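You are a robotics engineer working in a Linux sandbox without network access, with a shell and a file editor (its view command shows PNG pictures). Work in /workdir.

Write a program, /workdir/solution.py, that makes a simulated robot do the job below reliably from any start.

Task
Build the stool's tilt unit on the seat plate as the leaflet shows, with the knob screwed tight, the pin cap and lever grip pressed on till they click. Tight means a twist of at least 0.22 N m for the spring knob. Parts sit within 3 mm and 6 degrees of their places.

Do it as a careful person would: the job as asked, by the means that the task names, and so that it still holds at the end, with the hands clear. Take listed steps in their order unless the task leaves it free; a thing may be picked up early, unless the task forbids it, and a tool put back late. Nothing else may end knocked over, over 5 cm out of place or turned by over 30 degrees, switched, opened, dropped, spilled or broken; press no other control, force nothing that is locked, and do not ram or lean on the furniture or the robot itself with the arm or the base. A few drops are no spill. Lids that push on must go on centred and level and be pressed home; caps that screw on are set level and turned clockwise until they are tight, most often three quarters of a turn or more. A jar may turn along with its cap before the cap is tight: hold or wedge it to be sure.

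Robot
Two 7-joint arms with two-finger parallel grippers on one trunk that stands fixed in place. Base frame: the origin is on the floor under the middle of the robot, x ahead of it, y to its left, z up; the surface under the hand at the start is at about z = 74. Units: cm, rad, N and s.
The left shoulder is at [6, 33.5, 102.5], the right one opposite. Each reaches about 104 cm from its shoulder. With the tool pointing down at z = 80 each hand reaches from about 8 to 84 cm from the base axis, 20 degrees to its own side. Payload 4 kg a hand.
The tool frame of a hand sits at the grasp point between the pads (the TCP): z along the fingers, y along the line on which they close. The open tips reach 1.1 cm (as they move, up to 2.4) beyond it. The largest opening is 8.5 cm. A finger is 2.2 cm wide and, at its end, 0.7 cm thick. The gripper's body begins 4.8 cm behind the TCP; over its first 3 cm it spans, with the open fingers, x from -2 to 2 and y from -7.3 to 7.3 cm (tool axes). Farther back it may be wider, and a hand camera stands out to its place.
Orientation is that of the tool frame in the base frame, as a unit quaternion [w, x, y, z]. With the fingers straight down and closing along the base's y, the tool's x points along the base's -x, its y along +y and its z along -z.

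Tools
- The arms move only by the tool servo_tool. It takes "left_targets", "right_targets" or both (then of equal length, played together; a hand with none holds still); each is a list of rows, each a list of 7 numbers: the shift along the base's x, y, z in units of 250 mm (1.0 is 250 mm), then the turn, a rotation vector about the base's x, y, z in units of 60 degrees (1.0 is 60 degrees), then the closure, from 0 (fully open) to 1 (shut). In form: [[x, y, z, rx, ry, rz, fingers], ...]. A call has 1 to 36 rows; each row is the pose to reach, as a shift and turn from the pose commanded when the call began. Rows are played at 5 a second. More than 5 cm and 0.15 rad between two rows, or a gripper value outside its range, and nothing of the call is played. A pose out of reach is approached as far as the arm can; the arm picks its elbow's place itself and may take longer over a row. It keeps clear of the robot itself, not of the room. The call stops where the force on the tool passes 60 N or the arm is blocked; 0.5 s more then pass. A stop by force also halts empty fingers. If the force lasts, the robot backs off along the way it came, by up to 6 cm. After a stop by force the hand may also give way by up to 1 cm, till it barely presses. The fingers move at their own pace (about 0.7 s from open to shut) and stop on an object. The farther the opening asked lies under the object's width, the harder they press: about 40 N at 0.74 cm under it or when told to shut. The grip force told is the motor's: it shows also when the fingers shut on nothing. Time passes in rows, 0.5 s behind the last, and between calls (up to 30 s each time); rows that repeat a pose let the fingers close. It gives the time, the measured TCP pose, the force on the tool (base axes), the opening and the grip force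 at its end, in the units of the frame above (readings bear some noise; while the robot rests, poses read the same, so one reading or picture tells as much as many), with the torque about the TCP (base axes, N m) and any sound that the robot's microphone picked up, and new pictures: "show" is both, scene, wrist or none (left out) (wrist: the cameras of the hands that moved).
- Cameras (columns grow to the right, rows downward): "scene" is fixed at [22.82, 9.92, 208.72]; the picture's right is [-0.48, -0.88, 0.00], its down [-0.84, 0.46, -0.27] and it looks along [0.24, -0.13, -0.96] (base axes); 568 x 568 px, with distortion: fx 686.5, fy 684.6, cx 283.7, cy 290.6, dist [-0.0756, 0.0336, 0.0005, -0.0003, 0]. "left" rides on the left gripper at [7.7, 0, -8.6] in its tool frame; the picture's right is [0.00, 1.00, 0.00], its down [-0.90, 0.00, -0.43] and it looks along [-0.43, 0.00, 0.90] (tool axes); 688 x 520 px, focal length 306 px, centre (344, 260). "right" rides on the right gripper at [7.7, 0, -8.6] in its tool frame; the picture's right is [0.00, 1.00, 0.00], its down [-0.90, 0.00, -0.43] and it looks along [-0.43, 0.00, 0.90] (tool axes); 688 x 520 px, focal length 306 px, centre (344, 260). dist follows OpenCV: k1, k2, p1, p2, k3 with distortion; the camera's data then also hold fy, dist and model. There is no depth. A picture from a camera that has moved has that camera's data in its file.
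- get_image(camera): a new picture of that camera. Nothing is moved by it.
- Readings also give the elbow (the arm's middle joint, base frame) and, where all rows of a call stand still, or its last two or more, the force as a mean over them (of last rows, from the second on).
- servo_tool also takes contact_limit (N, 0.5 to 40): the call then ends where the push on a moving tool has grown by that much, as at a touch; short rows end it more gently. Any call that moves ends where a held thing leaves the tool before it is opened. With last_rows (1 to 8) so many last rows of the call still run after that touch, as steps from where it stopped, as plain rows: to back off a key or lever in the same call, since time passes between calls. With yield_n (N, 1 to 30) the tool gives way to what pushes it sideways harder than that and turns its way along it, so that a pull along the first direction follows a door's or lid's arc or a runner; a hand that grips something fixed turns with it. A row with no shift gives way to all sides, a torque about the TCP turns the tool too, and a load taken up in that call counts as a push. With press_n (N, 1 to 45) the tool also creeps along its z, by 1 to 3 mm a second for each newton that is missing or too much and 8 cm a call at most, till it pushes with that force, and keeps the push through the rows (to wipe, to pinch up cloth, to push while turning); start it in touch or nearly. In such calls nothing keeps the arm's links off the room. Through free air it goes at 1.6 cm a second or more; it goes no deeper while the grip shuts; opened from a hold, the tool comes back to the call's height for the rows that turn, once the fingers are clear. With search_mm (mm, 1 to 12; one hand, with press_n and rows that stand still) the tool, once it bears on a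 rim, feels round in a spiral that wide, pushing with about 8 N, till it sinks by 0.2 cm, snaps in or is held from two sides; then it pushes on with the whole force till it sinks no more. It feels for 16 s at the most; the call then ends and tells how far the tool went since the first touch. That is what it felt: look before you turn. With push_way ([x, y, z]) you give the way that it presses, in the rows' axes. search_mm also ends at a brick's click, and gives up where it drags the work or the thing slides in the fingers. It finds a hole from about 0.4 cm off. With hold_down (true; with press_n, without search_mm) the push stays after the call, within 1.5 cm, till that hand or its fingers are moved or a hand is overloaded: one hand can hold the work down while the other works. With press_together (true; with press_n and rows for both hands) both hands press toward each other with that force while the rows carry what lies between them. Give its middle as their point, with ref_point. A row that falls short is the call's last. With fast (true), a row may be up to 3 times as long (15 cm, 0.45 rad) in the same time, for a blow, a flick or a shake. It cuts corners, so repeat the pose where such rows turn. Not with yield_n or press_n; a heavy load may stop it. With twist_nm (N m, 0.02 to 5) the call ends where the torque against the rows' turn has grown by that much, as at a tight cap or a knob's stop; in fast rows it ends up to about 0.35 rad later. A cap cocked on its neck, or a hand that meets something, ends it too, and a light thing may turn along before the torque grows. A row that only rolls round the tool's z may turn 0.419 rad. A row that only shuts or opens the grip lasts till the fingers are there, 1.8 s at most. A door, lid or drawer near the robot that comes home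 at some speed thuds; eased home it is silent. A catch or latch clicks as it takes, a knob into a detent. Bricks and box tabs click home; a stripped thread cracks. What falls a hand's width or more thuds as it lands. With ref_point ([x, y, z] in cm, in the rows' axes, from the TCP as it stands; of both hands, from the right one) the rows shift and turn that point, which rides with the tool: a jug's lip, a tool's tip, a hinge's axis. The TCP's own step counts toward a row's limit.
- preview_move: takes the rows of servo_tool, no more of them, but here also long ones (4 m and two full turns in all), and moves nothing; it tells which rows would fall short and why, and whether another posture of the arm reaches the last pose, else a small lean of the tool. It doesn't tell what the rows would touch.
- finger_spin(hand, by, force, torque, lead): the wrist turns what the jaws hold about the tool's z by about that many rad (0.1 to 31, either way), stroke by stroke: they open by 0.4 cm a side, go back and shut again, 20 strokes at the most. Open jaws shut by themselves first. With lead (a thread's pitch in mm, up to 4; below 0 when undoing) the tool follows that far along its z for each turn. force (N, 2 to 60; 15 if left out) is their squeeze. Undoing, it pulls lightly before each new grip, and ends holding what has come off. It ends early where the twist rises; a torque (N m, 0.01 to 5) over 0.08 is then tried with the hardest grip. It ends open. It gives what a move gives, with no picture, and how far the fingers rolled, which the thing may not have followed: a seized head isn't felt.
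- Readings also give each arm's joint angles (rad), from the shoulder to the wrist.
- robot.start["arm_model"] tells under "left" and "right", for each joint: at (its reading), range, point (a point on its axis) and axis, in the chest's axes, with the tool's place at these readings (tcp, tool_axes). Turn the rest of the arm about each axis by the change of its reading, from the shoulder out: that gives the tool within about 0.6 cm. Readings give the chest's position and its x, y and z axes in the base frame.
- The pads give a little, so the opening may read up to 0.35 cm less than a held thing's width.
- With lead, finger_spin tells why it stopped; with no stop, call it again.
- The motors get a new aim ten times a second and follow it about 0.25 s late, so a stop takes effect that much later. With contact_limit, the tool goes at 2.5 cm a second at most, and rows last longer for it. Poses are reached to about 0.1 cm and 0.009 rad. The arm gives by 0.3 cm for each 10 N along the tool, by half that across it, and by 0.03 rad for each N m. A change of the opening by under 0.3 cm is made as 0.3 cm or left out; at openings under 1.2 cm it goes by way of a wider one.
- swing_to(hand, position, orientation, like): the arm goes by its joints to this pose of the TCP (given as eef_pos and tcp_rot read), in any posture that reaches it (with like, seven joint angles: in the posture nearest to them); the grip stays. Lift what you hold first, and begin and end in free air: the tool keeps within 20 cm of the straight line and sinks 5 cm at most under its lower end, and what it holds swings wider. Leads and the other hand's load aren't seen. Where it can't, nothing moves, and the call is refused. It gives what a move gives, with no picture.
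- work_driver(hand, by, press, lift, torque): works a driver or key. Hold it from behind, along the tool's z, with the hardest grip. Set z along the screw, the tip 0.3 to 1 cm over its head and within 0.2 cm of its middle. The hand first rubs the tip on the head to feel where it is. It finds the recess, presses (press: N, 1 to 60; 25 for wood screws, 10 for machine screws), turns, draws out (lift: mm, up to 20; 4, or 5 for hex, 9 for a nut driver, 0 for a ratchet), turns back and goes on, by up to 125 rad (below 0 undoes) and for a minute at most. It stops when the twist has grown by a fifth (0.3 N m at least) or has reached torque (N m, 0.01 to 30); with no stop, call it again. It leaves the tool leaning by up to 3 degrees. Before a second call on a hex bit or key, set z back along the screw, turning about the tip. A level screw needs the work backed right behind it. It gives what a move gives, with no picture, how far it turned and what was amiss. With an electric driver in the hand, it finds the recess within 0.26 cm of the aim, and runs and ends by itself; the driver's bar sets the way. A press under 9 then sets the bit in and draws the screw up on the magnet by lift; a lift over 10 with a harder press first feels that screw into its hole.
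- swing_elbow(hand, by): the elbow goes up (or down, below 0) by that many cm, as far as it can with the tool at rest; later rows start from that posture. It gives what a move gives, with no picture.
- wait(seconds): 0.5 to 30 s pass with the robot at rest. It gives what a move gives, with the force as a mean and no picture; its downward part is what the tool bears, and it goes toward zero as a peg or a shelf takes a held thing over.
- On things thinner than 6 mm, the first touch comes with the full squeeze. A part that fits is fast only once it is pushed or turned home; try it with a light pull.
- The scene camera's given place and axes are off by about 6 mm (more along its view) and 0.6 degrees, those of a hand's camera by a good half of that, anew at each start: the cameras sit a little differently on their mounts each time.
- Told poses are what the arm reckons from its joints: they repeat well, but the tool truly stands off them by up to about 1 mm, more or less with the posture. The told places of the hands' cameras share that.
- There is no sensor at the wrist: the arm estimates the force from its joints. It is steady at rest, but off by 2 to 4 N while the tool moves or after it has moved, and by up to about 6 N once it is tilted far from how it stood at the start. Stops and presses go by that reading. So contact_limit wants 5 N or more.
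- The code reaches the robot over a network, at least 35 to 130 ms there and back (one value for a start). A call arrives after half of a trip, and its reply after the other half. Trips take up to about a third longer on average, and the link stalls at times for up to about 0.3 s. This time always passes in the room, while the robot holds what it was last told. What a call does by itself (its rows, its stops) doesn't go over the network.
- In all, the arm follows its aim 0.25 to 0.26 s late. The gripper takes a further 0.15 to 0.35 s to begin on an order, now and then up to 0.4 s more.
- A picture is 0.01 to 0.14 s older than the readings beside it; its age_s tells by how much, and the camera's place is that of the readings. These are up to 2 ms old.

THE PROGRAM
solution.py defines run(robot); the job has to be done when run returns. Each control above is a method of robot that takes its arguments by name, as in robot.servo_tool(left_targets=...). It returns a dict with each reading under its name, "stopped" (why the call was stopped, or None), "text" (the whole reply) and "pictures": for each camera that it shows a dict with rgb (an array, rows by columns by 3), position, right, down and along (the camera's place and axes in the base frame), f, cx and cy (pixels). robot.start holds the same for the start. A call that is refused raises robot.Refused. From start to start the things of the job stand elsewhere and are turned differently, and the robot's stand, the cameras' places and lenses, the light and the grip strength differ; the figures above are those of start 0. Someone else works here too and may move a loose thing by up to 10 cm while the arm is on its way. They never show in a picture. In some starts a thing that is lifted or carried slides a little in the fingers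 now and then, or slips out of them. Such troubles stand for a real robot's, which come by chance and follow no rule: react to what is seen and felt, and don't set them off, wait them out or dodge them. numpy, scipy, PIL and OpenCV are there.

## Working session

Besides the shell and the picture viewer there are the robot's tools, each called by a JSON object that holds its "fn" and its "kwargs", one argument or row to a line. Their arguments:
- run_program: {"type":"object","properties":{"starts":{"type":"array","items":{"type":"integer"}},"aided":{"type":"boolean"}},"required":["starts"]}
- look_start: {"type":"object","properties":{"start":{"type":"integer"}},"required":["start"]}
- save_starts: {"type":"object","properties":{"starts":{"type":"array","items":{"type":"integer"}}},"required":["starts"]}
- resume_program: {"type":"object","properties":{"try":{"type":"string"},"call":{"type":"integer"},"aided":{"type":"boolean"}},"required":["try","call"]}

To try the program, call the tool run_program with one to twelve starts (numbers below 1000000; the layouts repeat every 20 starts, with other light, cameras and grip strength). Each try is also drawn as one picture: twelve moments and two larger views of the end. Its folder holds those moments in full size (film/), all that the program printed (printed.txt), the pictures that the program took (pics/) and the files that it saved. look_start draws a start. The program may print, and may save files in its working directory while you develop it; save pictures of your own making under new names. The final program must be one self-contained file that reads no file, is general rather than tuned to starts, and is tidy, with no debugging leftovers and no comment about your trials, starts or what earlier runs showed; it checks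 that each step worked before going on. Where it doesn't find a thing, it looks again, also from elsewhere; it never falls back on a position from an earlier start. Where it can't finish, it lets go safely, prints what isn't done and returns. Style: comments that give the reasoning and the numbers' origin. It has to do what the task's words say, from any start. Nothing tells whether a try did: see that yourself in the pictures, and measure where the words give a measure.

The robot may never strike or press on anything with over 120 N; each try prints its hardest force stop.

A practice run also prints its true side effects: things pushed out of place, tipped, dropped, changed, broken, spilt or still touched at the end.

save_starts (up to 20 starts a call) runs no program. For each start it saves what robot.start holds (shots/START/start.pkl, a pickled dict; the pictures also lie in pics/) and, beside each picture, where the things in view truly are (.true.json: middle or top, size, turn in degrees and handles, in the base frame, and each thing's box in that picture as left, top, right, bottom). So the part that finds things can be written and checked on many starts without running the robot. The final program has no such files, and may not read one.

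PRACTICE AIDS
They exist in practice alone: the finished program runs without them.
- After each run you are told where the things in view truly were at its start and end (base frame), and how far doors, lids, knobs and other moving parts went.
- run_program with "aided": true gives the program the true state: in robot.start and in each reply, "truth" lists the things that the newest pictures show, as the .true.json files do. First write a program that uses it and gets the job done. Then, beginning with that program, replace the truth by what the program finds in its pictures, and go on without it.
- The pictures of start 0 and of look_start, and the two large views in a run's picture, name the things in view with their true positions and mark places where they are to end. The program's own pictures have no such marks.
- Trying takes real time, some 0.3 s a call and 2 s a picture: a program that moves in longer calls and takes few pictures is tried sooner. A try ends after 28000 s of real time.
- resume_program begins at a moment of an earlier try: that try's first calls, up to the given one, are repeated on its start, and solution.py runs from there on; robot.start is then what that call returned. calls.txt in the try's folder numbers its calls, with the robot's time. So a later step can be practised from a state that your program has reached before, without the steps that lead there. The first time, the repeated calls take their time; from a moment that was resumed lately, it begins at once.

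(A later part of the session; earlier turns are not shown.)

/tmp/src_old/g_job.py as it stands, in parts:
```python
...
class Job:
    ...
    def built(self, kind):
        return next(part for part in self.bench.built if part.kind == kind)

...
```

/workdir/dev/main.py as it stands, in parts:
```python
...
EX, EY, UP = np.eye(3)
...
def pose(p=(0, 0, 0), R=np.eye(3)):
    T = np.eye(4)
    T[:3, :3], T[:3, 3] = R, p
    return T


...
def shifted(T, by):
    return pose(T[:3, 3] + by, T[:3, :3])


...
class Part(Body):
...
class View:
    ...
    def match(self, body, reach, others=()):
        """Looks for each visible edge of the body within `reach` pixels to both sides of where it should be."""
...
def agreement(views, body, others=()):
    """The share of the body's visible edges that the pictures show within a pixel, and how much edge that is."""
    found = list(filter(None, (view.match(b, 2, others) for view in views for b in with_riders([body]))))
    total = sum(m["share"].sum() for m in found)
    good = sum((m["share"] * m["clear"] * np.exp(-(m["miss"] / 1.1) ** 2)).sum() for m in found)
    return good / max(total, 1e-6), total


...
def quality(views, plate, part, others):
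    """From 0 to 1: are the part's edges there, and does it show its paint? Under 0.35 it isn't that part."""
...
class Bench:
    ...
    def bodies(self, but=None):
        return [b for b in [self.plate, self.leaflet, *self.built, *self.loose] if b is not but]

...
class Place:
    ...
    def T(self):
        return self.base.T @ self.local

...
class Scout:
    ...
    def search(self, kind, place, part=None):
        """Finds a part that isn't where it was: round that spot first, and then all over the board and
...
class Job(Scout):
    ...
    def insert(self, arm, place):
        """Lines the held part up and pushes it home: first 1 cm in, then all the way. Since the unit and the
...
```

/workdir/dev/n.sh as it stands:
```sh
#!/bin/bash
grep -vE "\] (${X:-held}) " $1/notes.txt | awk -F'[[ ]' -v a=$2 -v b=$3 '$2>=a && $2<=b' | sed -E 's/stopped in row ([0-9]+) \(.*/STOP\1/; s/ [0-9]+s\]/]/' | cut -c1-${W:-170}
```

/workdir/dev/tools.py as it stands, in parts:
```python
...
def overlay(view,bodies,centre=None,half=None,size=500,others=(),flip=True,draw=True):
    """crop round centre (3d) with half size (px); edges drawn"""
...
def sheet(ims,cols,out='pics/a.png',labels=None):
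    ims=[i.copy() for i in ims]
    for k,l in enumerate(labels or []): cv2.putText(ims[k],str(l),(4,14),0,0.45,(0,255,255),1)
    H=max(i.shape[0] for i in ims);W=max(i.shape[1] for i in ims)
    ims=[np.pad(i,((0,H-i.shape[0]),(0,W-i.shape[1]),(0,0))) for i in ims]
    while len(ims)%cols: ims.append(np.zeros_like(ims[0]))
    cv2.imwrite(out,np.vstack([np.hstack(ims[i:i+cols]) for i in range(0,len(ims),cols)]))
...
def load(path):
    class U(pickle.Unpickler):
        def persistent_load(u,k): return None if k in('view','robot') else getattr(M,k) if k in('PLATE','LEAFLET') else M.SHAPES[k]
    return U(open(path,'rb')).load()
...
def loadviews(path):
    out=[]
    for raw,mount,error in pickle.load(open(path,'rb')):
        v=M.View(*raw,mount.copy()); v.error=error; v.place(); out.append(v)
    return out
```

View /workdir/pics/a.png

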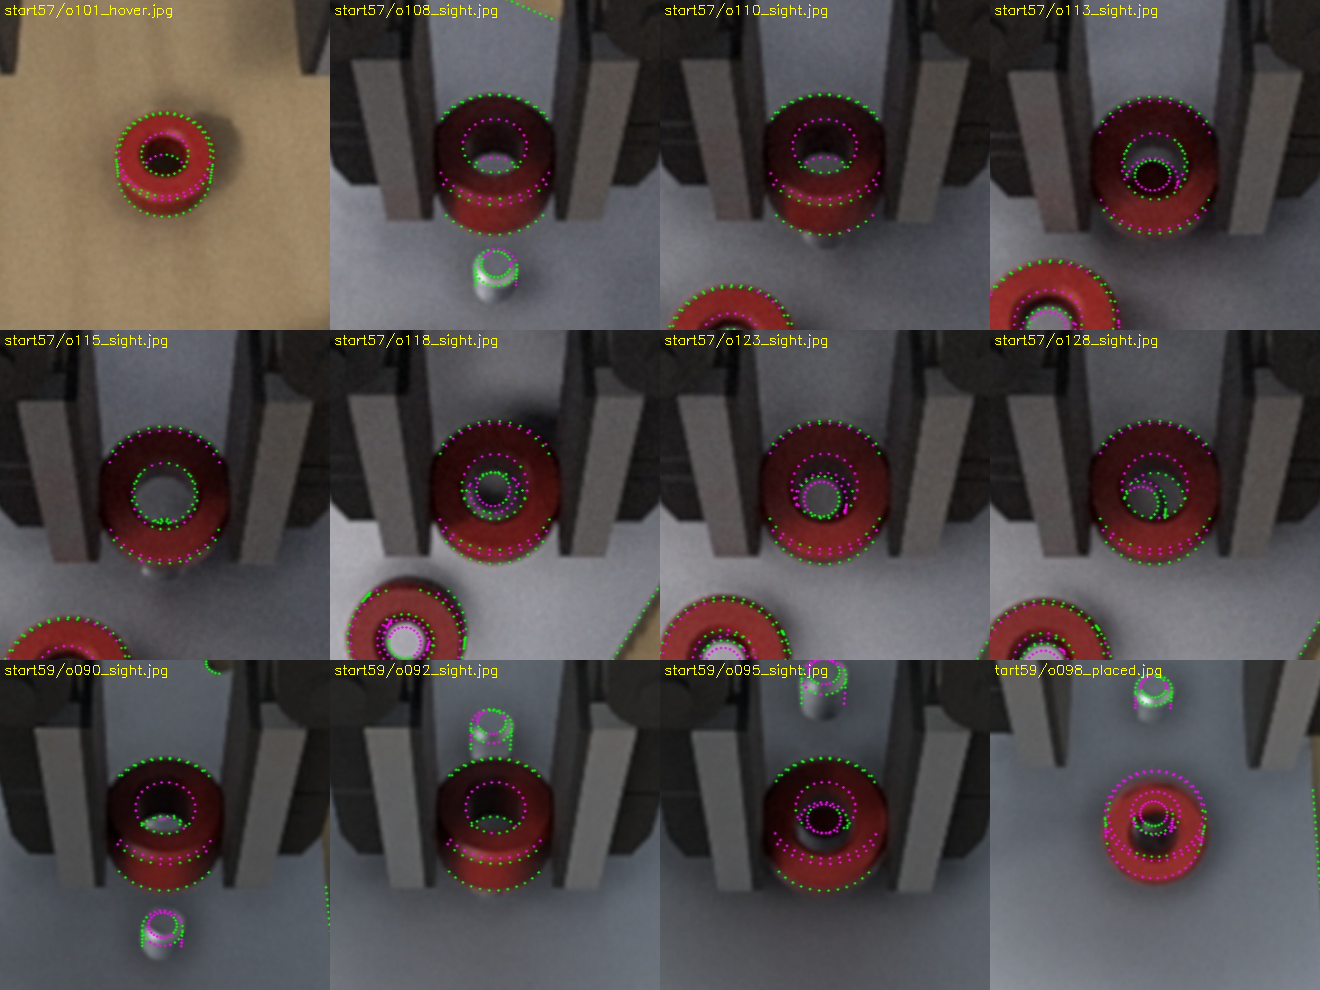

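```bash
cd /workdir && for d in runs/028_start*; do echo "## $d"; awk '/== STEP 3/{exit} /== STEP/{s=$5} /plan stop/{p=$0; sub(/.*plan stop /,"",p); printf "   plan %s\n", substr(p,1,70)} /\] held /{h=$0; sub(/.*held /,"",h); n++} /sight stop/{t=$0; sub(/.*short/,"",t); if (s>0) print s, h, "| short" t}' $d/notes.txt | cut -c1-100 | tail -n +2 | head -9; done
```

```text
## runs/028_start41
   plan left 1.11 [-0.38  0.    2.17] [ 0.17  0.   -0.98] True 
1 -0.07 0.73 0.77 [-0.07 -0.    0.18] -1.92  | short 3.37 <o079>
1 0.0 0.7 0.73 [-0.   -0.    0.19] -1.57  | short 1.48 <o081>
1 0.0 0.64 0.68 [ 0.02  0.01 -0.25] 11.39  | short -0.06 <o084>
   plan left 1.11 [-0.38  0.    2.17] [ 0.17  0.   -0.98] True 
2 -0.07 0.65 0.72 [-0.07  0.01  0.25] -1.85  | short 3.41 <o098>
2 0.0 0.64 0.71 [-0.    0.    0.22] 0.27  | short 1.47 <o100>
2 0.01 0.62 0.66 [ 0.02 -0.   -0.1 ] 7.48  | short -0.06 <o103>
## runs/028_start50
   plan right 1.11 [-0.38  0.    2.17] [ 0.17  0.   -0.98] True 
1 -0.05 0.66 0.75 [-0.05  0.01  0.31] -1.38  | short 3.46 <o092>
1 0.0 0.64 0.71 [ 0.  -0.   0.3] -1.2  | short 1.48 <o094>
1 0.01 0.67 0.7 [ 0.02  0.01 -0.1 ] 8.04  | short 0.01 <o097>
   plan left 1.46 [-0.4  0.   2.3] [ 0.34  0.   -0.94] True 
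2 -0.01 0.68 0.7 [-0.01 -0.    0.12] -0.01  | short 3.48 <o113>
2 -0.0 0.64 0.65 [-0.    0.    0.11] 0.92  | short 1.46 <o115>
2 0.01 0.53 0.68 [ 0.    0.01 -0.49] -6.74  | short -0.11 <o118>
## runs/028_start52
   plan left 1.77 [-0.85  0.    2.12] [ 0.5   0.   -0.87] True 
   plan left 1.11 [-0.38  0.    2.17] [ 0.17  0.   -0.98] True 
1 -0.08 0.72 0.76 [-0.08 -0.01  0.21] -2.0  | short 3.44 <o110>
1 -0.0 0.69 0.73 [-0.   -0.    0.22] -0.17  | short 1.48 <o112>
1 0.03 0.67 0.73 [ 0.02 -0.   -0.31] -9.44  | short 0.54 <o115>
1 -0.01 0.68 0.8 [-0.01 -0.   -0.18] -4.71  | short 1.53 <o117>
1 0.0 0.64 0.71 [ 0.    0.01 -0.15] 3.82  | short -0.01 <o120>
   plan left 1.13 [-0.38  0.    2.17] [ 0.17  0.   -0.98] True 
2 -0.02 0.77 0.79 [-0.03 -0.    0.11] -1.01  | short 3.41 <o135>
## runs/028_start57
   plan left 1.11 [-0.38  0.    2.17] [ 0.17  0.   -0.98] True 
1 -0.03 0.72 0.78 [-0.04 -0.    0.19] -1.84  | short 3.35 <o089>
1 -0.0 0.72 0.76 [-0.   -0.    0.19] -1.29  | short 1.51 <o091>
1 0.11 0.57 0.65 [ 0.12  0.01 -0.11] 5.13  | short 0.03 <o094>
   plan left 1.1 [0.   0.   2.03] [ 0.  0. -1.] True 
2 -0.01 0.64 0.77 [-0.01 -0.01  0.27] -3.67  | short 3.38 <o108>
2 0.0 0.63 0.72 [-0.    0.    0.27] -2.76  | short 1.47 <o110>
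2 0.12 0.44 0.67 [ 0.18 -0.   -0.21] -37.47  | short 0.64 <o113>
2 0.0 0.71 0.72 [ 0.01 -0.   -0.08] 0.59  | short 1.48 <o115>
## runs/028_start59
   plan right 1.1 [0.   0.   2.03] [ 0.  0. -1.] True 
1 0.02 0.51 0.74 [ 0.01 -0.01  0.49] -5.26  | short 3.07 <o090>
1 0.0 0.7 0.7 [ 0. -0. -0.] 0.45  | short 1.49 <o092>
1 0.05 0.55 0.65 [ 0.05 -0.    0.19] -5.35  | short 0.15 <o095>
   plan right 1.42 [0.   0.   2.22] [ 0.17  0.   -0.98] True 
1 -0.0 0.64 0.74 [-0.01 -0.01  0.3 ] -1.54  | short 3.58 <o136>
1 0.0 0.67 0.72 [ 0.   -0.01  0.23] -0.1  | short 1.44 <o138>
1 0.0 0.6 0.64 [ 0.   -0.   -0.03] -3.54  | short -0.03 <o141>
   plan right 1.26 [-0.4   0.    2.25] [ 0.34  0.   -0.94] True 
## runs/028_start63
   plan left 1.77 [-0.85  0.    2.12] [ 0.5   0.   -0.87] True 
   plan right 1.11 [-0.38  0.    2.17] [ 0.17  0.   -0.98] True 
1 0.02 0.74 0.8 [ 0.02 -0.01  0.21] -1.5  | short 3.4 <o111>
1 -0.0 0.71 0.74 [-0.   -0.    0.17] 0.11  | short 1.45 <o113>
1 0.12 0.6 0.63 [ 0.12 -0.   -0.12] 2.91  | short 0.16 <o116>
   plan right 2.5 [0.   0.   2.12] [ 0.87  0.   -0.5 ] [-16.    4.    0.5] 
   plan right 1.11 [-0.38  0.    2.17] [ 0.17  0.   -0.98] True 
2 0.03 0.72 0.78 [ 0.04 -0.01  0.17] -2.34  | short 3.4 <o156>
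2 -0.0 0.73 0.76 [-0.   -0.    0.13] -1.29  | short 1.47 <o158>
## runs/028_start64
   plan right 1.11 [-0.38  0.    2.17] [ 0.17  0.   -0.98] True 
1 0.02 0.71 0.78 [0.02 0.01 0.23] -3.1  | short 3.55 <o079>
1 0.0 0.71 0.76 [0.  0.  0.2] -1.69  | short 1.48 <o081>
1 -0.01 0.49 0.58 [-0.02  0.   -0.26] 7.83  | short -0.05 <o084>
   plan left 3.27 [0.   0.   2.32] [ 0.87  0.   -0.5 ] [-16.    4.    0.5] 
   plan right 1.11 [-0.38  0.    2.17] [ 0.17  0.   -0.98] True 
2 -0.06 0.61 0.68 [-0.06  0.01  0.26] -2.67  | short 3.51 <o126>
2 -0.01 0.66 0.69 [-0.01  0.01  0.18] -2.34  | short 1.49 <o128>
2 -0.0 0.57 0.61 [ 0.01 -0.   -0.14] 9.17  | short 0.06 <o131>
## runs/028_start67
   plan left 1.26 [-0.4   0.    2.25] [ 0.34  0.   -0.94] True 
1 0.01 0.73 0.77 [-0.11  0.01  0.45] -19.94  | short 3.37 <o077>
1 -0.0 0.7 0.71 [-0.    0.    0.04] 0.37  | short 1.54 <o079>
1 0.05 0.65 0.75 [ 0.09 -0.    0.01] -29.77  | short 0.16 <o082>
   plan left 1.26 [-0.4   0.    2.25] [ 0.34  0.   -0.94] True 
2 -0.0 0.68 0.68 [-0.    0.01  0.  ] -0.08  | short 3.46 <o108>
2 0.0 0.67 0.67 [0.   0.   0.07] 0.05  | short 1.48 <o110>
2 0.01 0.56 0.69 [ 0.02  0.   -0.02] 11.6  | short -0.0 <o113>
## runs/028_start71
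   plan right 1.26 [-0.4   0.    2.25] [ 0.34  0.   -0.94] True 
1 -0.02 0.76 0.79 [-0.02  0.01  0.19] -1.65  | short 3.53 <o080>
1 0.0 0.69 0.73 [-0.   -0.    0.17] -0.08  | short 1.48 <o082>
1 0.01 0.55 0.64 [ 0.01 -0.01  0.  ] 10.12  | short 0.07 <o085>
   plan left 2.11 [-0.4  0.   2.4] [ 0.34  0.   -0.94] True 
2 -0.03 0.72 0.72 [-0.03  0.02  0.01] 0.59  | short 3.37 <o100>
2 -0.0 0.71 0.72 [-0.  0.  0.] 0.37  | short 1.47 <o102>
2 0.0 0.6 0.73 [ 0.02 -0.01 -0.04] 11.83  | short -0.0 <o105>
## runs/028_start73
   plan left 1.11 [-0.38  0.    2.17] [ 0.17  0.   -0.98] True 
1 0.01 0.79 0.81 [ 0.01 -0.01  0.07] -2.18  | short 3.37 <o089>
1 -0.0 0.77 0.77 [-0.   -0.01  0.05] -0.88  | short 1.49 <o091>
1 0.12 0.47 0.71 [ 0.16  0.   -0.4 ] -33.04  | short 0.81 <o094>
1 0.0 0.72 0.8 [ 0.02 -0.01 -0.03] 5.16  | short 1.5 <o096>
1 -0.0 0.74 0.74 [-0.01  0.   -0.05] -0.58  | short 0.56 <o099>
1 -0.0 0.7 0.75 [-0.02 -0.   -0.09] 4.63  | short 1.55 <o101>
1 0.06 0.64 0.74 [ 0.07 -0.01 -0.12] 8.18  | short 1.09 <o104>
1 0.01 0.69 0.8 [-0.01 -0.04 -0.  ] 6.27  | short 1.78 <o106>
## runs/028_start76
   plan right 1.11 [-0.38  0.    2.17] [ 0.17  0.   -0.98] True 
1 -0.09 0.78 0.8 [-0.09  0.01  0.11] -1.33  | short 3.39 <o090>
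1 -0.0 0.78 0.79 [-0.   -0.    0.09] -0.68  | short 1.54 <o092>
1 0.15 0.56 0.62 [ 0.12  0.01 -0.32] 3.77  | short 0.03 <o095>
   plan left 1.9 [-0.8  0.   2.4] [ 0.34  0.   -0.94] True 
   plan left 5.81 [-0.44  0.    2.53] [ 0.64  0.   -0.77] True 
2 0.01 0.71 0.78 [0.02 0.04 0.01] -4.49  | short 3.49 <o149>
2 0.0 0.73 0.77 [ 0.01 -0.   -0.09] -2.82  | short 1.52 <o151>
2 0.0 0.57 0.7 [0.   0.01 0.3 ] -14.84  | short 0.01 <o154>
## runs/028_start78
   plan left 1.26 [-0.4   0.    2.25] [ 0.34  0.   -0.94] True 
1 -0.05 0.75 0.75 [-0.05  0.01 -0.03] 0.5  | short 3.36 <o078>
1 0.0 0.74 0.77 [-0.11 -0.01  0.36] -19.49  | short 1.53 <o080>
1 0.07 0.58 0.75 [ 0.07 -0.   -0.18] 7.87  | short 0.03 <o083>
   plan left 1.65 [0.38 0.   2.27] [ 0.17  0.   -0.98] True 
2 0.0 0.76 0.77 [-0.    0.01  0.09] -0.82  | short 3.33 <o097>
2 -0.0 0.76 0.78 [-0.16 -0.01  0.71] -28.28  | short 1.51 <o099>
2 0.02 0.6 0.75 [ 0.01  0.01 -0.36] -7.1  | short 0.27 <o102>
```

```bash
cd /workdir; python - <<'E'
import glob,re,collections,numpy as np
S=collections.defaultdict(list)
for f in sorted(glob.glob('runs/028_start*/notes.txt')):
    for l in open(f):
        m=re.match(r'\[(\d+) .*?\] placed (\w+) \[(.*?)\] (\S+) (\S+)',l)
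        if m: S[m[2]].append((float(m[5]),np.array(m[3].split(),float),float(m[4]),f[14:16],m[1]))
for k,v in S.items():
    v.sort(key=lambda x:x[0])
    print(k,len(v),' '.join(f'{x[0]:.2f}' for x in v[:9]),'... med %.2f'%v[len(v)//2][0],'| max off',np.max([abs(x[1]) for x in v],0),'ang',max(x[2] for x in v), [x[3]+':'+x[4] for x in v[:3]])
E
```

```text
stop 42 0.00 0.00 0.17 0.23 0.31 0.54 0.56 0.58 0.61 ... med 0.77 | max off [0.11 0.22 0.5 ] ang 1.46 ['50:66', '59:66', '57:66']
housing 12 0.80 0.81 0.81 0.82 0.83 0.83 0.88 0.88 0.88 ... med 0.88 | max off [0.09 0.04 0.07] ang 0.42 ['50:144', '57:214', '59:186']
pin 12 0.50 0.50 0.53 0.54 0.56 0.57 0.57 0.58 0.62 ... med 0.57 | max off [0.09 0.13 0.13] ang 0.64 ['41:151', '50:171', '63:210']
cap 12 0.69 0.70 0.70 0.71 0.73 0.73 0.74 0.74 0.77 ... med 0.74 | max off [0.1  0.31 0.13] ang 0.78 ['76:227', '41:200', '59:233']
sleeve 12 0.64 0.65 0.65 0.66 0.67 0.68 0.68 0.68 0.69 ... med 0.68 | max off [0.07 0.06 0.17] ang 1.12 ['73:242', '59:267', '78:210']
seat 12 0.61 0.66 0.69 0.69 0.70 0.72 0.73 0.73 0.73 ... med 0.73 | max off [0.17 0.14 0.28] ang 2.28 ['78:237', '73:264', '57:319']
spring 12 0.66 0.73 0.74 0.74 0.76 0.76 0.78 0.79 0.79 ... med 0.78 | max off [0.08 0.09 0.18] ang 0.93 ['64:314', '52:292', '73:286']
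disc 12 0.62 0.68 0.68 0.72 0.73 0.74 0.80 0.81 0.82 ... med 0.80 | max off [0.12 0.09 0.23] ang 0.59 ['59:331', '63:336', '64:333']
knob 12 0.52 0.53 0.53 0.54 0.55 0.55 0.56 0.56 0.56 ... med 0.56 | max off [0.05 0.07 0.06] ang 1.04 ['67:357', '50:352', '76:423']
rod 12 0.41 0.42 0.43 0.45 0.47 0.50 0.50 0.50 0.51 ... med 0.50 | max off [0.03 0.14 0.11] ang 1.48 ['78:399', '52:384', '41:400']
grip 12 0.79 0.84 0.86 0.86 0.87 0.88 0.89 0.89 0.90 ... med 0.89 | max off [0.09 0.19 0.16] ang 2.5 ['59:418', '78:424', '50:414']
```

```bash
cd /workdir && grep -H "placed stop" runs/028_start*/notes.txt | awk '{ if ($(NF-1)<0.66) print }' | cut -c1-120; W=170 bash dev/n.sh runs/028_start50 50 80; python -c "
import sys; sys.path.insert(0,'dev')
from tools import *
import glob
fs=[glob.glob(f'runs/028_start{s}/o{n:03d}_*.jpg')[0] for s,n in ((50,66),(59,66),(57,66),(59,110))]
fs+=glob.glob('runs/028_start50/o07[0-9]_placed.jpg')
sheet([cv2.resize(cv2.imread(f),(330,330)) for f in fs],5,labels=[f[-22:] for f in fs])
"
```

```text
runs/028_start50/notes.txt:[66 364s] placed stop [0.03 0.   0.1 ] 0.08 0.0 <o066>
runs/028_start57/notes.txt:[66 370s] placed stop [-0.01 -0.02  0.29] 0.04 0.17 <o066>
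runs/028_start57/notes.txt:[186 620s] placed stop [ 0.07 -0.01 -0.08] 0.8 0.54 <o186>
runs/028_start59/notes.txt:[66 342s] placed stop [0.03 0.02 0.35] 0.03 0.0 <o066>
runs/028_start59/notes.txt:[98 412s] placed stop [ 0.02 -0.22  0.27] 1.46 0.23 <o098>
runs/028_start59/notes.txt:[110 435s] placed stop [ 0.05 -0.1  -0.05] 0.59 0.31 <o110>
runs/028_start63/notes.txt:[98 458s] placed stop [-0.03 -0.03  0.27] 0.05 0.58 <o098>
runs/028_start64/notes.txt:[66 367s] placed stop [-0.02 -0.01  0.17] 0.2 0.61 <o066>
runs/028_start67/notes.txt:[97 428s] placed stop [ 0.08 -0.03  0.15] 0.49 0.56 <o097>
[50] grip 1.79 1.98 8.6 [1.4 0.6 0.7] 
[53] carried [-0.04  0.06 -0.03] 0.28 [ 0.14  0.9  -0.49  1.14 -0.15  1.07  1.46] 
[54] unit 0.82 1 [0.03 0.16] -0.1 
[54] sight stop in hand [-0.05  0.   -0.03] [0.03 0.27 0.02] 0.65 short 13.13 <o054>
[56] unit 0.82 1 [0.08 0.23] -0.16 
[56] sight stop in hand [0.   0.   0.01] [ 0.01 -0.16  0.  ] 0.61 short 10.99 <o056>
[58] in 9.5 [2.2 0.3 1.6] None 2.0 [] 
[59] unit 0.82 1 [0.15 0.29] -0.21 
[59] sight stop in hand [ 0.01 -0.01 -0.  ] [0.06 0.35 0.04] 0.63 short 9.24 <o059>
[62] in 0 [1.9 1.3 3.7] None 2.0 [] 
[63] unit 0.64 1 [0.15 0.24] -0.4 
[63] sight stop in hand [ 0.    0.01 -0.  ] [0.05 0.04 0.03] 0.63 short -0.1 <o063>
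[66] unit 0.78 1 [0.13 0.22] -0.36 
[66] placed stop [0.03 0.   0.1 ] 0.08 0.0 <o066>
[78] unit 0.74 1 [0.07 0.04] -0.07 
[78] placed stop [0.05 0.04 0.03] 0.34 0.83 <o078>
[78] == STEP 1 right stop 
[78] plan stop right 1.11 [-0.38  0.    2.17] [ 0.17  0.   -0.98] True 
```

View /workdir/pics/a.png

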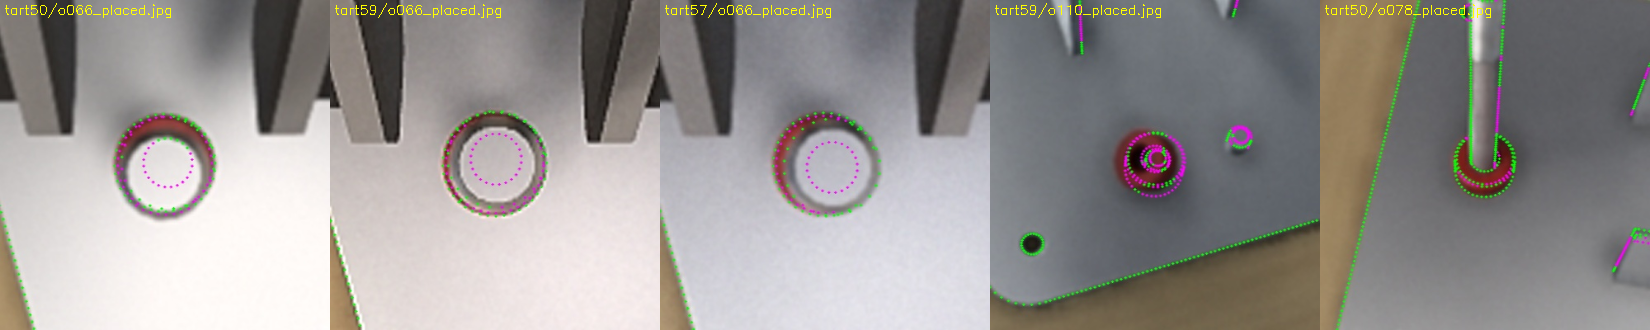

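```bash
cd /workdir && python - <<'E'
import glob,re,collections,numpy as np
S=collections.defaultdict(list)
for f in sorted(glob.glob('runs/028_start*/notes.txt')):
    for l in open(f):
        m=re.match(r'\[(\d+) .*?\] hover (\w+) \[(.*?)\] (\S+)',l)
        if m: S['hover',m[2]].append((float(m[4]),f[14:16]+':'+m[1]))
        m=re.match(r'\[(\d+) .*?\] found (\w+) .* (\S+) $',l)
        if m: S['found',m[2]].append((float(m[3]),f[14:16]+':'+m[1]))
        m=re.match(r'\[(\d+) .*?\] sight (\w+) .* (\S+) short',l)
        if m: S['sight',m[2]].append((float(m[3]),f[14:16]+':'+m[1]))
        m=re.match(r'\[(\d+) .*?\] unit (\S+)',l)
        if m: S['unit',''].append((float(m[2]),f[14:16]+':'+m[1]))
        m=re.match(r'\[(\d+) .*?\] (plate|calibrated) \[.*?\] \((\S+),',l)
        if m: S[m[2],''].append((float(m[3]),f[14:16]+':'+m[1]))
for k,v in sorted(S.items()):
    v.sort()
    print(*k,len(v),' '.join(f'{x[0]:.2f}' for x in v[:7]),'... med %.2f'%v[len(v)//2][0], [x[1] for x in v[:3]])
E
```

```text
calibrated  12 0.75 0.76 0.76 0.76 0.76 0.76 0.77 ... med 0.77 ['78:43', '41:43', '50:43']
found cap 12 0.62 0.63 0.63 0.63 0.64 0.64 0.64 ... med 0.64 ['41:43', '57:43', '71:43']
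found disc 12 0.73 0.74 0.74 0.74 0.74 0.74 0.75 ... med 0.75 ['78:43', '41:43', '52:43']
found grip 12 0.66 0.70 0.71 0.73 0.74 0.76 0.76 ... med 0.76 ['59:43', '67:43', '57:43']
found housing 12 0.70 0.75 0.76 0.77 0.77 0.77 0.78 ... med 0.78 ['52:43', '73:43', '41:43']
found knob 12 0.70 0.72 0.72 0.73 0.73 0.74 0.74 ... med 0.74 ['59:43', '52:43', '71:43']
found pin 12 0.61 0.62 0.64 0.68 0.69 0.69 0.70 ... med 0.70 ['41:43', '57:43', '50:43']
found rod 12 0.44 0.57 0.58 0.58 0.60 0.60 0.62 ... med 0.62 ['76:43', '73:43', '41:43']
found seat 12 0.55 0.59 0.62 0.68 0.70 0.72 0.74 ... med 0.74 ['76:43', '57:43', '59:43']
found sleeve 12 0.62 0.63 0.64 0.64 0.64 0.65 0.66 ... med 0.66 ['71:43', '59:43', '50:43']
found spring 12 0.66 0.66 0.68 0.68 0.68 0.69 0.71 ... med 0.71 ['50:43', '63:43', '52:43']
found stop 36 0.66 0.69 0.70 0.70 0.72 0.72 0.72 ... med 0.76 ['76:43', '63:43', '64:43']
hover cap 13 0.69 0.71 0.72 0.73 0.73 0.73 0.74 ... med 0.74 ['59:214', '78:155', '50:176']
hover disc 12 0.85 0.86 0.86 0.87 0.87 0.87 0.87 ... med 0.87 ['67:289', '59:316', '76:327']
hover grip 12 0.59 0.66 0.68 0.75 0.75 0.75 0.76 ... med 0.76 ['59:400', '73:427', '78:406']
hover housing 13 0.01 0.68 0.71 0.71 0.76 0.76 0.79 ... med 0.79 ['64:139', '63:169', '50:125']
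hover knob 27 0.25 0.31 0.33 0.34 0.35 0.39 0.40 ... med 0.53 ['78:282', '63:356', '76:358']
hover pin 12 0.62 0.70 0.72 0.74 0.75 0.78 0.79 ... med 0.79 ['57:218', '50:148', '41:133']
hover rod 12 0.50 0.52 0.52 0.52 0.56 0.56 0.56 ... med 0.56 ['52:345', '41:361', '63:428']
hover seat 12 0.64 0.65 0.67 0.69 0.70 0.71 0.72 ... med 0.72 ['78:214', '59:271', '73:246']
hover sleeve 12 0.57 0.67 0.67 0.67 0.67 0.68 0.68 ... med 0.68 ['73:227', '50:217', '57:282']
hover spring 13 0.00 0.66 0.68 0.70 0.70 0.70 0.72 ... med 0.72 ['76:289', '57:324', '73:268']
hover stop 43 0.63 0.68 0.68 0.69 0.69 0.69 0.70 ... med 0.75 ['59:148', '71:93', '78:90']
plate  12 0.85 0.90 0.92 0.92 0.93 0.93 0.94 ... med 0.94 ['57:4', '41:4', '52:4']
sight cap 36 0.53 0.57 0.58 0.58 0.59 0.59 0.60 ... med 0.67 ['78:171', '76:224', '64:229']
sight disc 36 0.63 0.64 0.64 0.65 0.68 0.69 0.69 ... med 0.74 ['73:299', '50:291', '50:293']
sight grip 36 0.79 0.79 0.79 0.80 0.80 0.82 0.82 ... med 0.85 ['59:412', '59:415', '78:418']
sight housing 50 0.78 0.78 0.78 0.80 0.81 0.82 0.82 ... med 0.89 ['41:126', '59:183', '76:178']
sight knob 36 0.46 0.47 0.50 0.52 0.53 0.53 0.54 ... med 0.58 ['57:403', '57:405', '67:348']
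sight pin 50 0.55 0.56 0.58 0.59 0.59 0.59 0.61 ... med 0.78 ['57:233', '63:207', '50:168']
sight rod 66 0.36 0.37 0.40 0.43 0.43 0.43 0.45 ... med 0.56 ['71:371', '78:389', '67:383']
sight seat 50 0.52 0.53 0.54 0.55 0.56 0.57 0.57 ... med 0.62 ['76:282', '59:286', '78:231']
sight sleeve 38 0.53 0.58 0.58 0.59 0.60 0.60 0.61 ... med 0.69 ['57:294', '59:264', '67:225']
sight spring 48 0.57 0.57 0.59 0.60 0.61 0.61 0.62 ... med 0.67 ['71:249', '76:320', '59:306']
sight stop 148 0.49 0.52 0.53 0.55 0.55 0.55 0.56 ... med 0.70 ['64:84', '59:160', '50:118']
unit  785 0.56 0.56 0.57 0.57 0.58 0.58 0.58 ... med 0.76 ['71:381', '73:420', '78:171']
```

```bash
cd /workdir && for s in 63 76 78 41 73; do echo "## $s"; grep -E "knob" runs/028_start$s/notes.txt | grep -E "found|plan|hover|search" | sed -E 's/ [0-9]+s\]/]/' | cut -c1-130; done; python -c "
import sys; sys.path.insert(0,'dev')
from tools import *
import glob,re
fs=[]
for s in (63,76,78,41):
    for l in open(f'runs/028_start{s}/notes.txt'):
        if 'hover knob' in l: fs.append((glob.glob(f'runs/028_start{s}/'+re.search('<(o\d+)>',l)[1]+'_hover.jpg')[0],l.split()[-2]))
sheet([cv2.resize(cv2.imread(f),(260,260)) for f,_ in fs],5,labels=[f[-17:-10]+' '+q for f,q in fs])
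"
```

```text
## 63
[43] found knob [ 18.16 -25.81   1.29] [ 0. -0.  1.] 0.76 
[336] plan knob right 0.95 [-0.34  0.    1.24] [ 0.34  0.   -0.94] [-15.    7.    1.3] 
[340] hover knob [-0.06  0.04  0.01] 0.34 <o340>
[352] search knob 0.52 [0.01 0.05 0.03] [ 0. -0.  1.] 
[352] plan knob right 0.94 [-0.34  0.    1.19] [ 0.34  0.   -0.94] [-15.    7.    1.3] 
[356] hover knob [-0.09 -0.04  0.01] 0.31 <o356>
[368] search knob 0.53 [-0.01 -0.02 -0.01] [ 0. -0.  1.] 
[368] plan knob right 0.94 [0.34 0.   1.19] [-0.34  0.   -0.94] [-15.    7.    1.3] 
[372] hover knob [ 0.03 -0.04 -0.  ] 0.67 <o372>
[394] search knob 0.57 [0.03 0.15 0.02] [0. 0. 1.] 
[394] plan knob left 0.55 [0.   0.   0.97] [ 0.  0. -1.] True 
[399] hover knob [-0.08  0.01  0.01] 0.54 <o399>
## 76
[43] found knob [ 18.85 -31.79   1.05] [ 0.01 -0.39  0.92] 0.73 
[354] search knob 0.54 [-0.16  0.05  0.12] [ 0.01 -0.39  0.92] 
[354] plan knob right 1.19 [-0.33  0.    1.25] [ 0.5   0.   -0.87] [-15.    7.    1.3] 
[358] hover knob [-0.01 -0.02 -0.04] 0.33 <o358>
[370] search knob 0.52 [ 0.03 -0.01 -0.03] [ 0.01 -0.39  0.92] 
[370] plan knob right 1.22 [0.34 0.   1.19] [-0.34  0.   -0.94] [-15.    7.    1.3] 
[374] hover knob [ 0.01 -0.01 -0.  ] 0.66 <o374>
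[396] search knob 0.57 [ 0.02  0.02 -0.05] [0. 0. 1.] 
[396] plan knob left 0.55 [0.   0.   0.97] [ 0.  0. -1.] True 
[401] hover knob [ 0.04 -0.03 -0.  ] 0.5 <o401>
## 78
[43] found knob [ 17.92 -29.71   1.3 ] [ 0. -0.  1.] 0.74 
[278] plan knob right 0.94 [-0.34  0.    1.19] [ 0.34  0.   -0.94] [-15.   13.    1.3] 
[282] hover knob [-0.16  0.    0.  ] 0.25 <o282>
[294] search knob 0.5 [-0.06  0.01  0.  ] [0. 0. 1.] 
[294] plan knob right 0.95 [0.34 0.   1.19] [-0.34  0.   -0.94] [-15.   13.    1.3] 
[298] hover knob [ 0.04 -0.03 -0.04] 0.63 <o298>
[321] search knob 0.5 [0.05 0.11 0.02] [0. 0. 1.] 
[321] plan knob left 0.55 [0.   0.   0.97] [ 0.  0. -1.] True 
[326] hover knob [0.02 0.05 0.03] 0.56 <o326>
## 41
[43] found knob [ 17.24 -28.02   1.29] [ 0. -0.  1.] 0.76 
[300] plan knob right 0.94 [0.34 0.   1.19] [-0.34  0.   -0.94] [-15.    7.    1.3] 
[304] hover knob [ 0.02 -0.01  0.02] 0.7 <o304>
[327] search knob 0.56 [ 0.02 -0.09  0.01] [0. 0. 1.] 
[327] plan knob left 0.55 [0.   0.   0.97] [ 0.  0. -1.] True 
[332] hover knob [ 0.08  0.08 -0.01] 0.53 <o332>
## 73
[43] found knob [ 14.69 -26.75   1.3 ] [ 0. -0.  1.] 0.74 
[305] plan knob right 0.68 [0.06 0.   1.21] [ 0.17  0.   -0.98] [-15.    7.    1.3] 
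[309] hover knob [-0.09  0.    0.02] 0.35 <o309>
[321] search knob 0.53 [-0.04 -0.03  0.01] [0. 0. 1.] 
[321] plan knob right 0.68 [0.06 0.   1.21] [ 0.17  0.   -0.98] [-15.    7.    1.3] 
[325] hover knob [-0.02  0.01  0.03] 0.4 <o325>
[347] search knob 0.57 [ 0.09  0.03 -0.02] [0. 0. 1.] 
[347] plan knob left 0.55 [0.   0.   0.97] [ 0.  0. -1.] True 
[352] hover knob [-0.01 -0.03  0.02] 0.55 <o352><string>:8: SyntaxWarning: invalid escape sequence '\d'
```

View /workdir/pics/a.png

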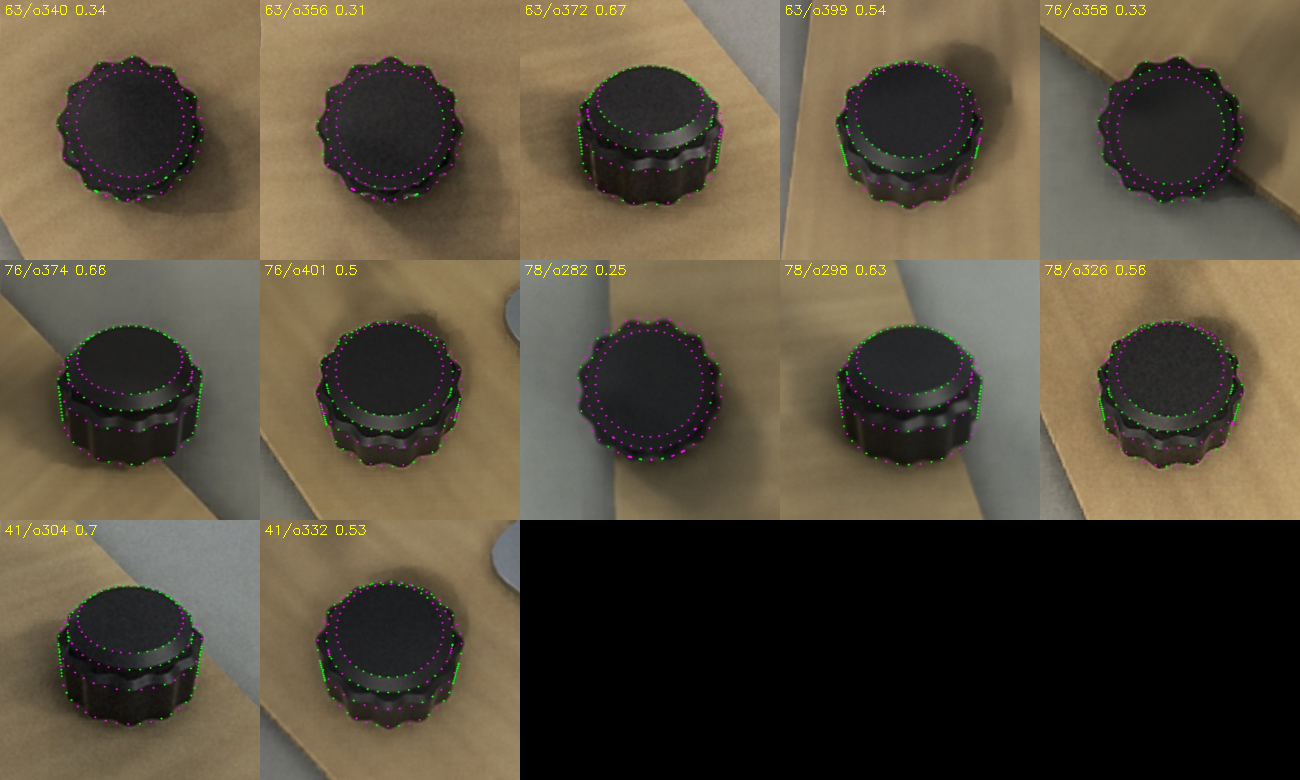

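```bash
cd /workdir && sed -n 70,90p dev/tools.py; cat > t37.py <<'E'
import sys; sys.path.insert(0,'dev')
from tools import *
from main import *
import glob,re
ims=[];labels=[]
for d in sorted(glob.glob('runs/028_start*')):
    l=[l for l in open(d+'/notes.txt') if 'placed rod' in l][0]; n=int(re.match(r'\[(\d+)',l)[1])
    job=load(glob.glob(d+'/state*_step12.pkl')[0]); views=loadviews(f'{d}/vs{n:03d}.pkl')
    rod=job.bench.built[-1]; others=job.bench.bodies(but=rod)
    a=agreement(views,rod,others); g=[agreement(views,Part('rod',rod.T@pose(z*UP)),others) for z in (-14,14)]
    print(d[-2:],l.split()[-2],'agree %.2f %.0f'%a,'ghost',np.round(g,2).tolist(),'q %.2f'%quality(views,job.plate,rod,others), 'air: %.2f'%quality(views,job.plate,Part('rod',shifted(rod.T,0.5*UP)),others))
    if d[-2:] in ('78','52','41','59'):
        for v in views: ims.append(overlay(v,[rod],half=95,size=330,others=others)); labels.append(d[-2:])
sheet(ims,4,labels=labels)
E
python t37.py
```

```text
41 0.43 agree 0.51 110 ghost [[0.1, 143.11], [0.12, 81.89]] q 0.45 air: 0.17
50 0.52 agree 0.54 107 ghost [[0.07, 117.21], [0.17, 104.96]] q 0.45 air: 0.30
52 0.42 agree 0.46 109 ghost [[0.06, 144.05], [0.15, 102.6]] q 0.38 air: 0.19
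57 0.61 agree 0.64 108 ghost [[0.08, 98.04], [0.05, 133.7]] q 0.60 air: 0.34
59 0.59 agree 0.65 106 ghost [[0.08, 72.95], [0.08, 142.54]] q 0.60 air: 0.30
63 0.51 agree 0.56 108 ghost [[0.09, 112.63], [0.21, 97.99]] q 0.46 air: 0.26
64 0.5 agree 0.55 112 ghost [[0.09, 122.85], [0.16, 114.84]] q 0.47 air: 0.22
67 0.5 agree 0.53 123 ghost [[0.08, 141.67], [0.18, 80.54]] q 0.45 air: 0.25
71 0.45 agree 0.50 109 ghost [[0.07, 143.21], [0.15, 84.3]] q 0.42 air: 0.16
73 0.47 agree 0.51 105 ghost [[0.08, 131.14], [0.09, 81.18]] q 0.46 air: 0.26
76 0.5 agree 0.54 103 ghost [[0.05, 111.24], [0.14, 96.5]] q 0.47 air: 0.25
78 0.41 agree 0.47 109 ghost [[0.05, 141.83], [0.11, 68.53]] q 0.42 air: 0.16
```

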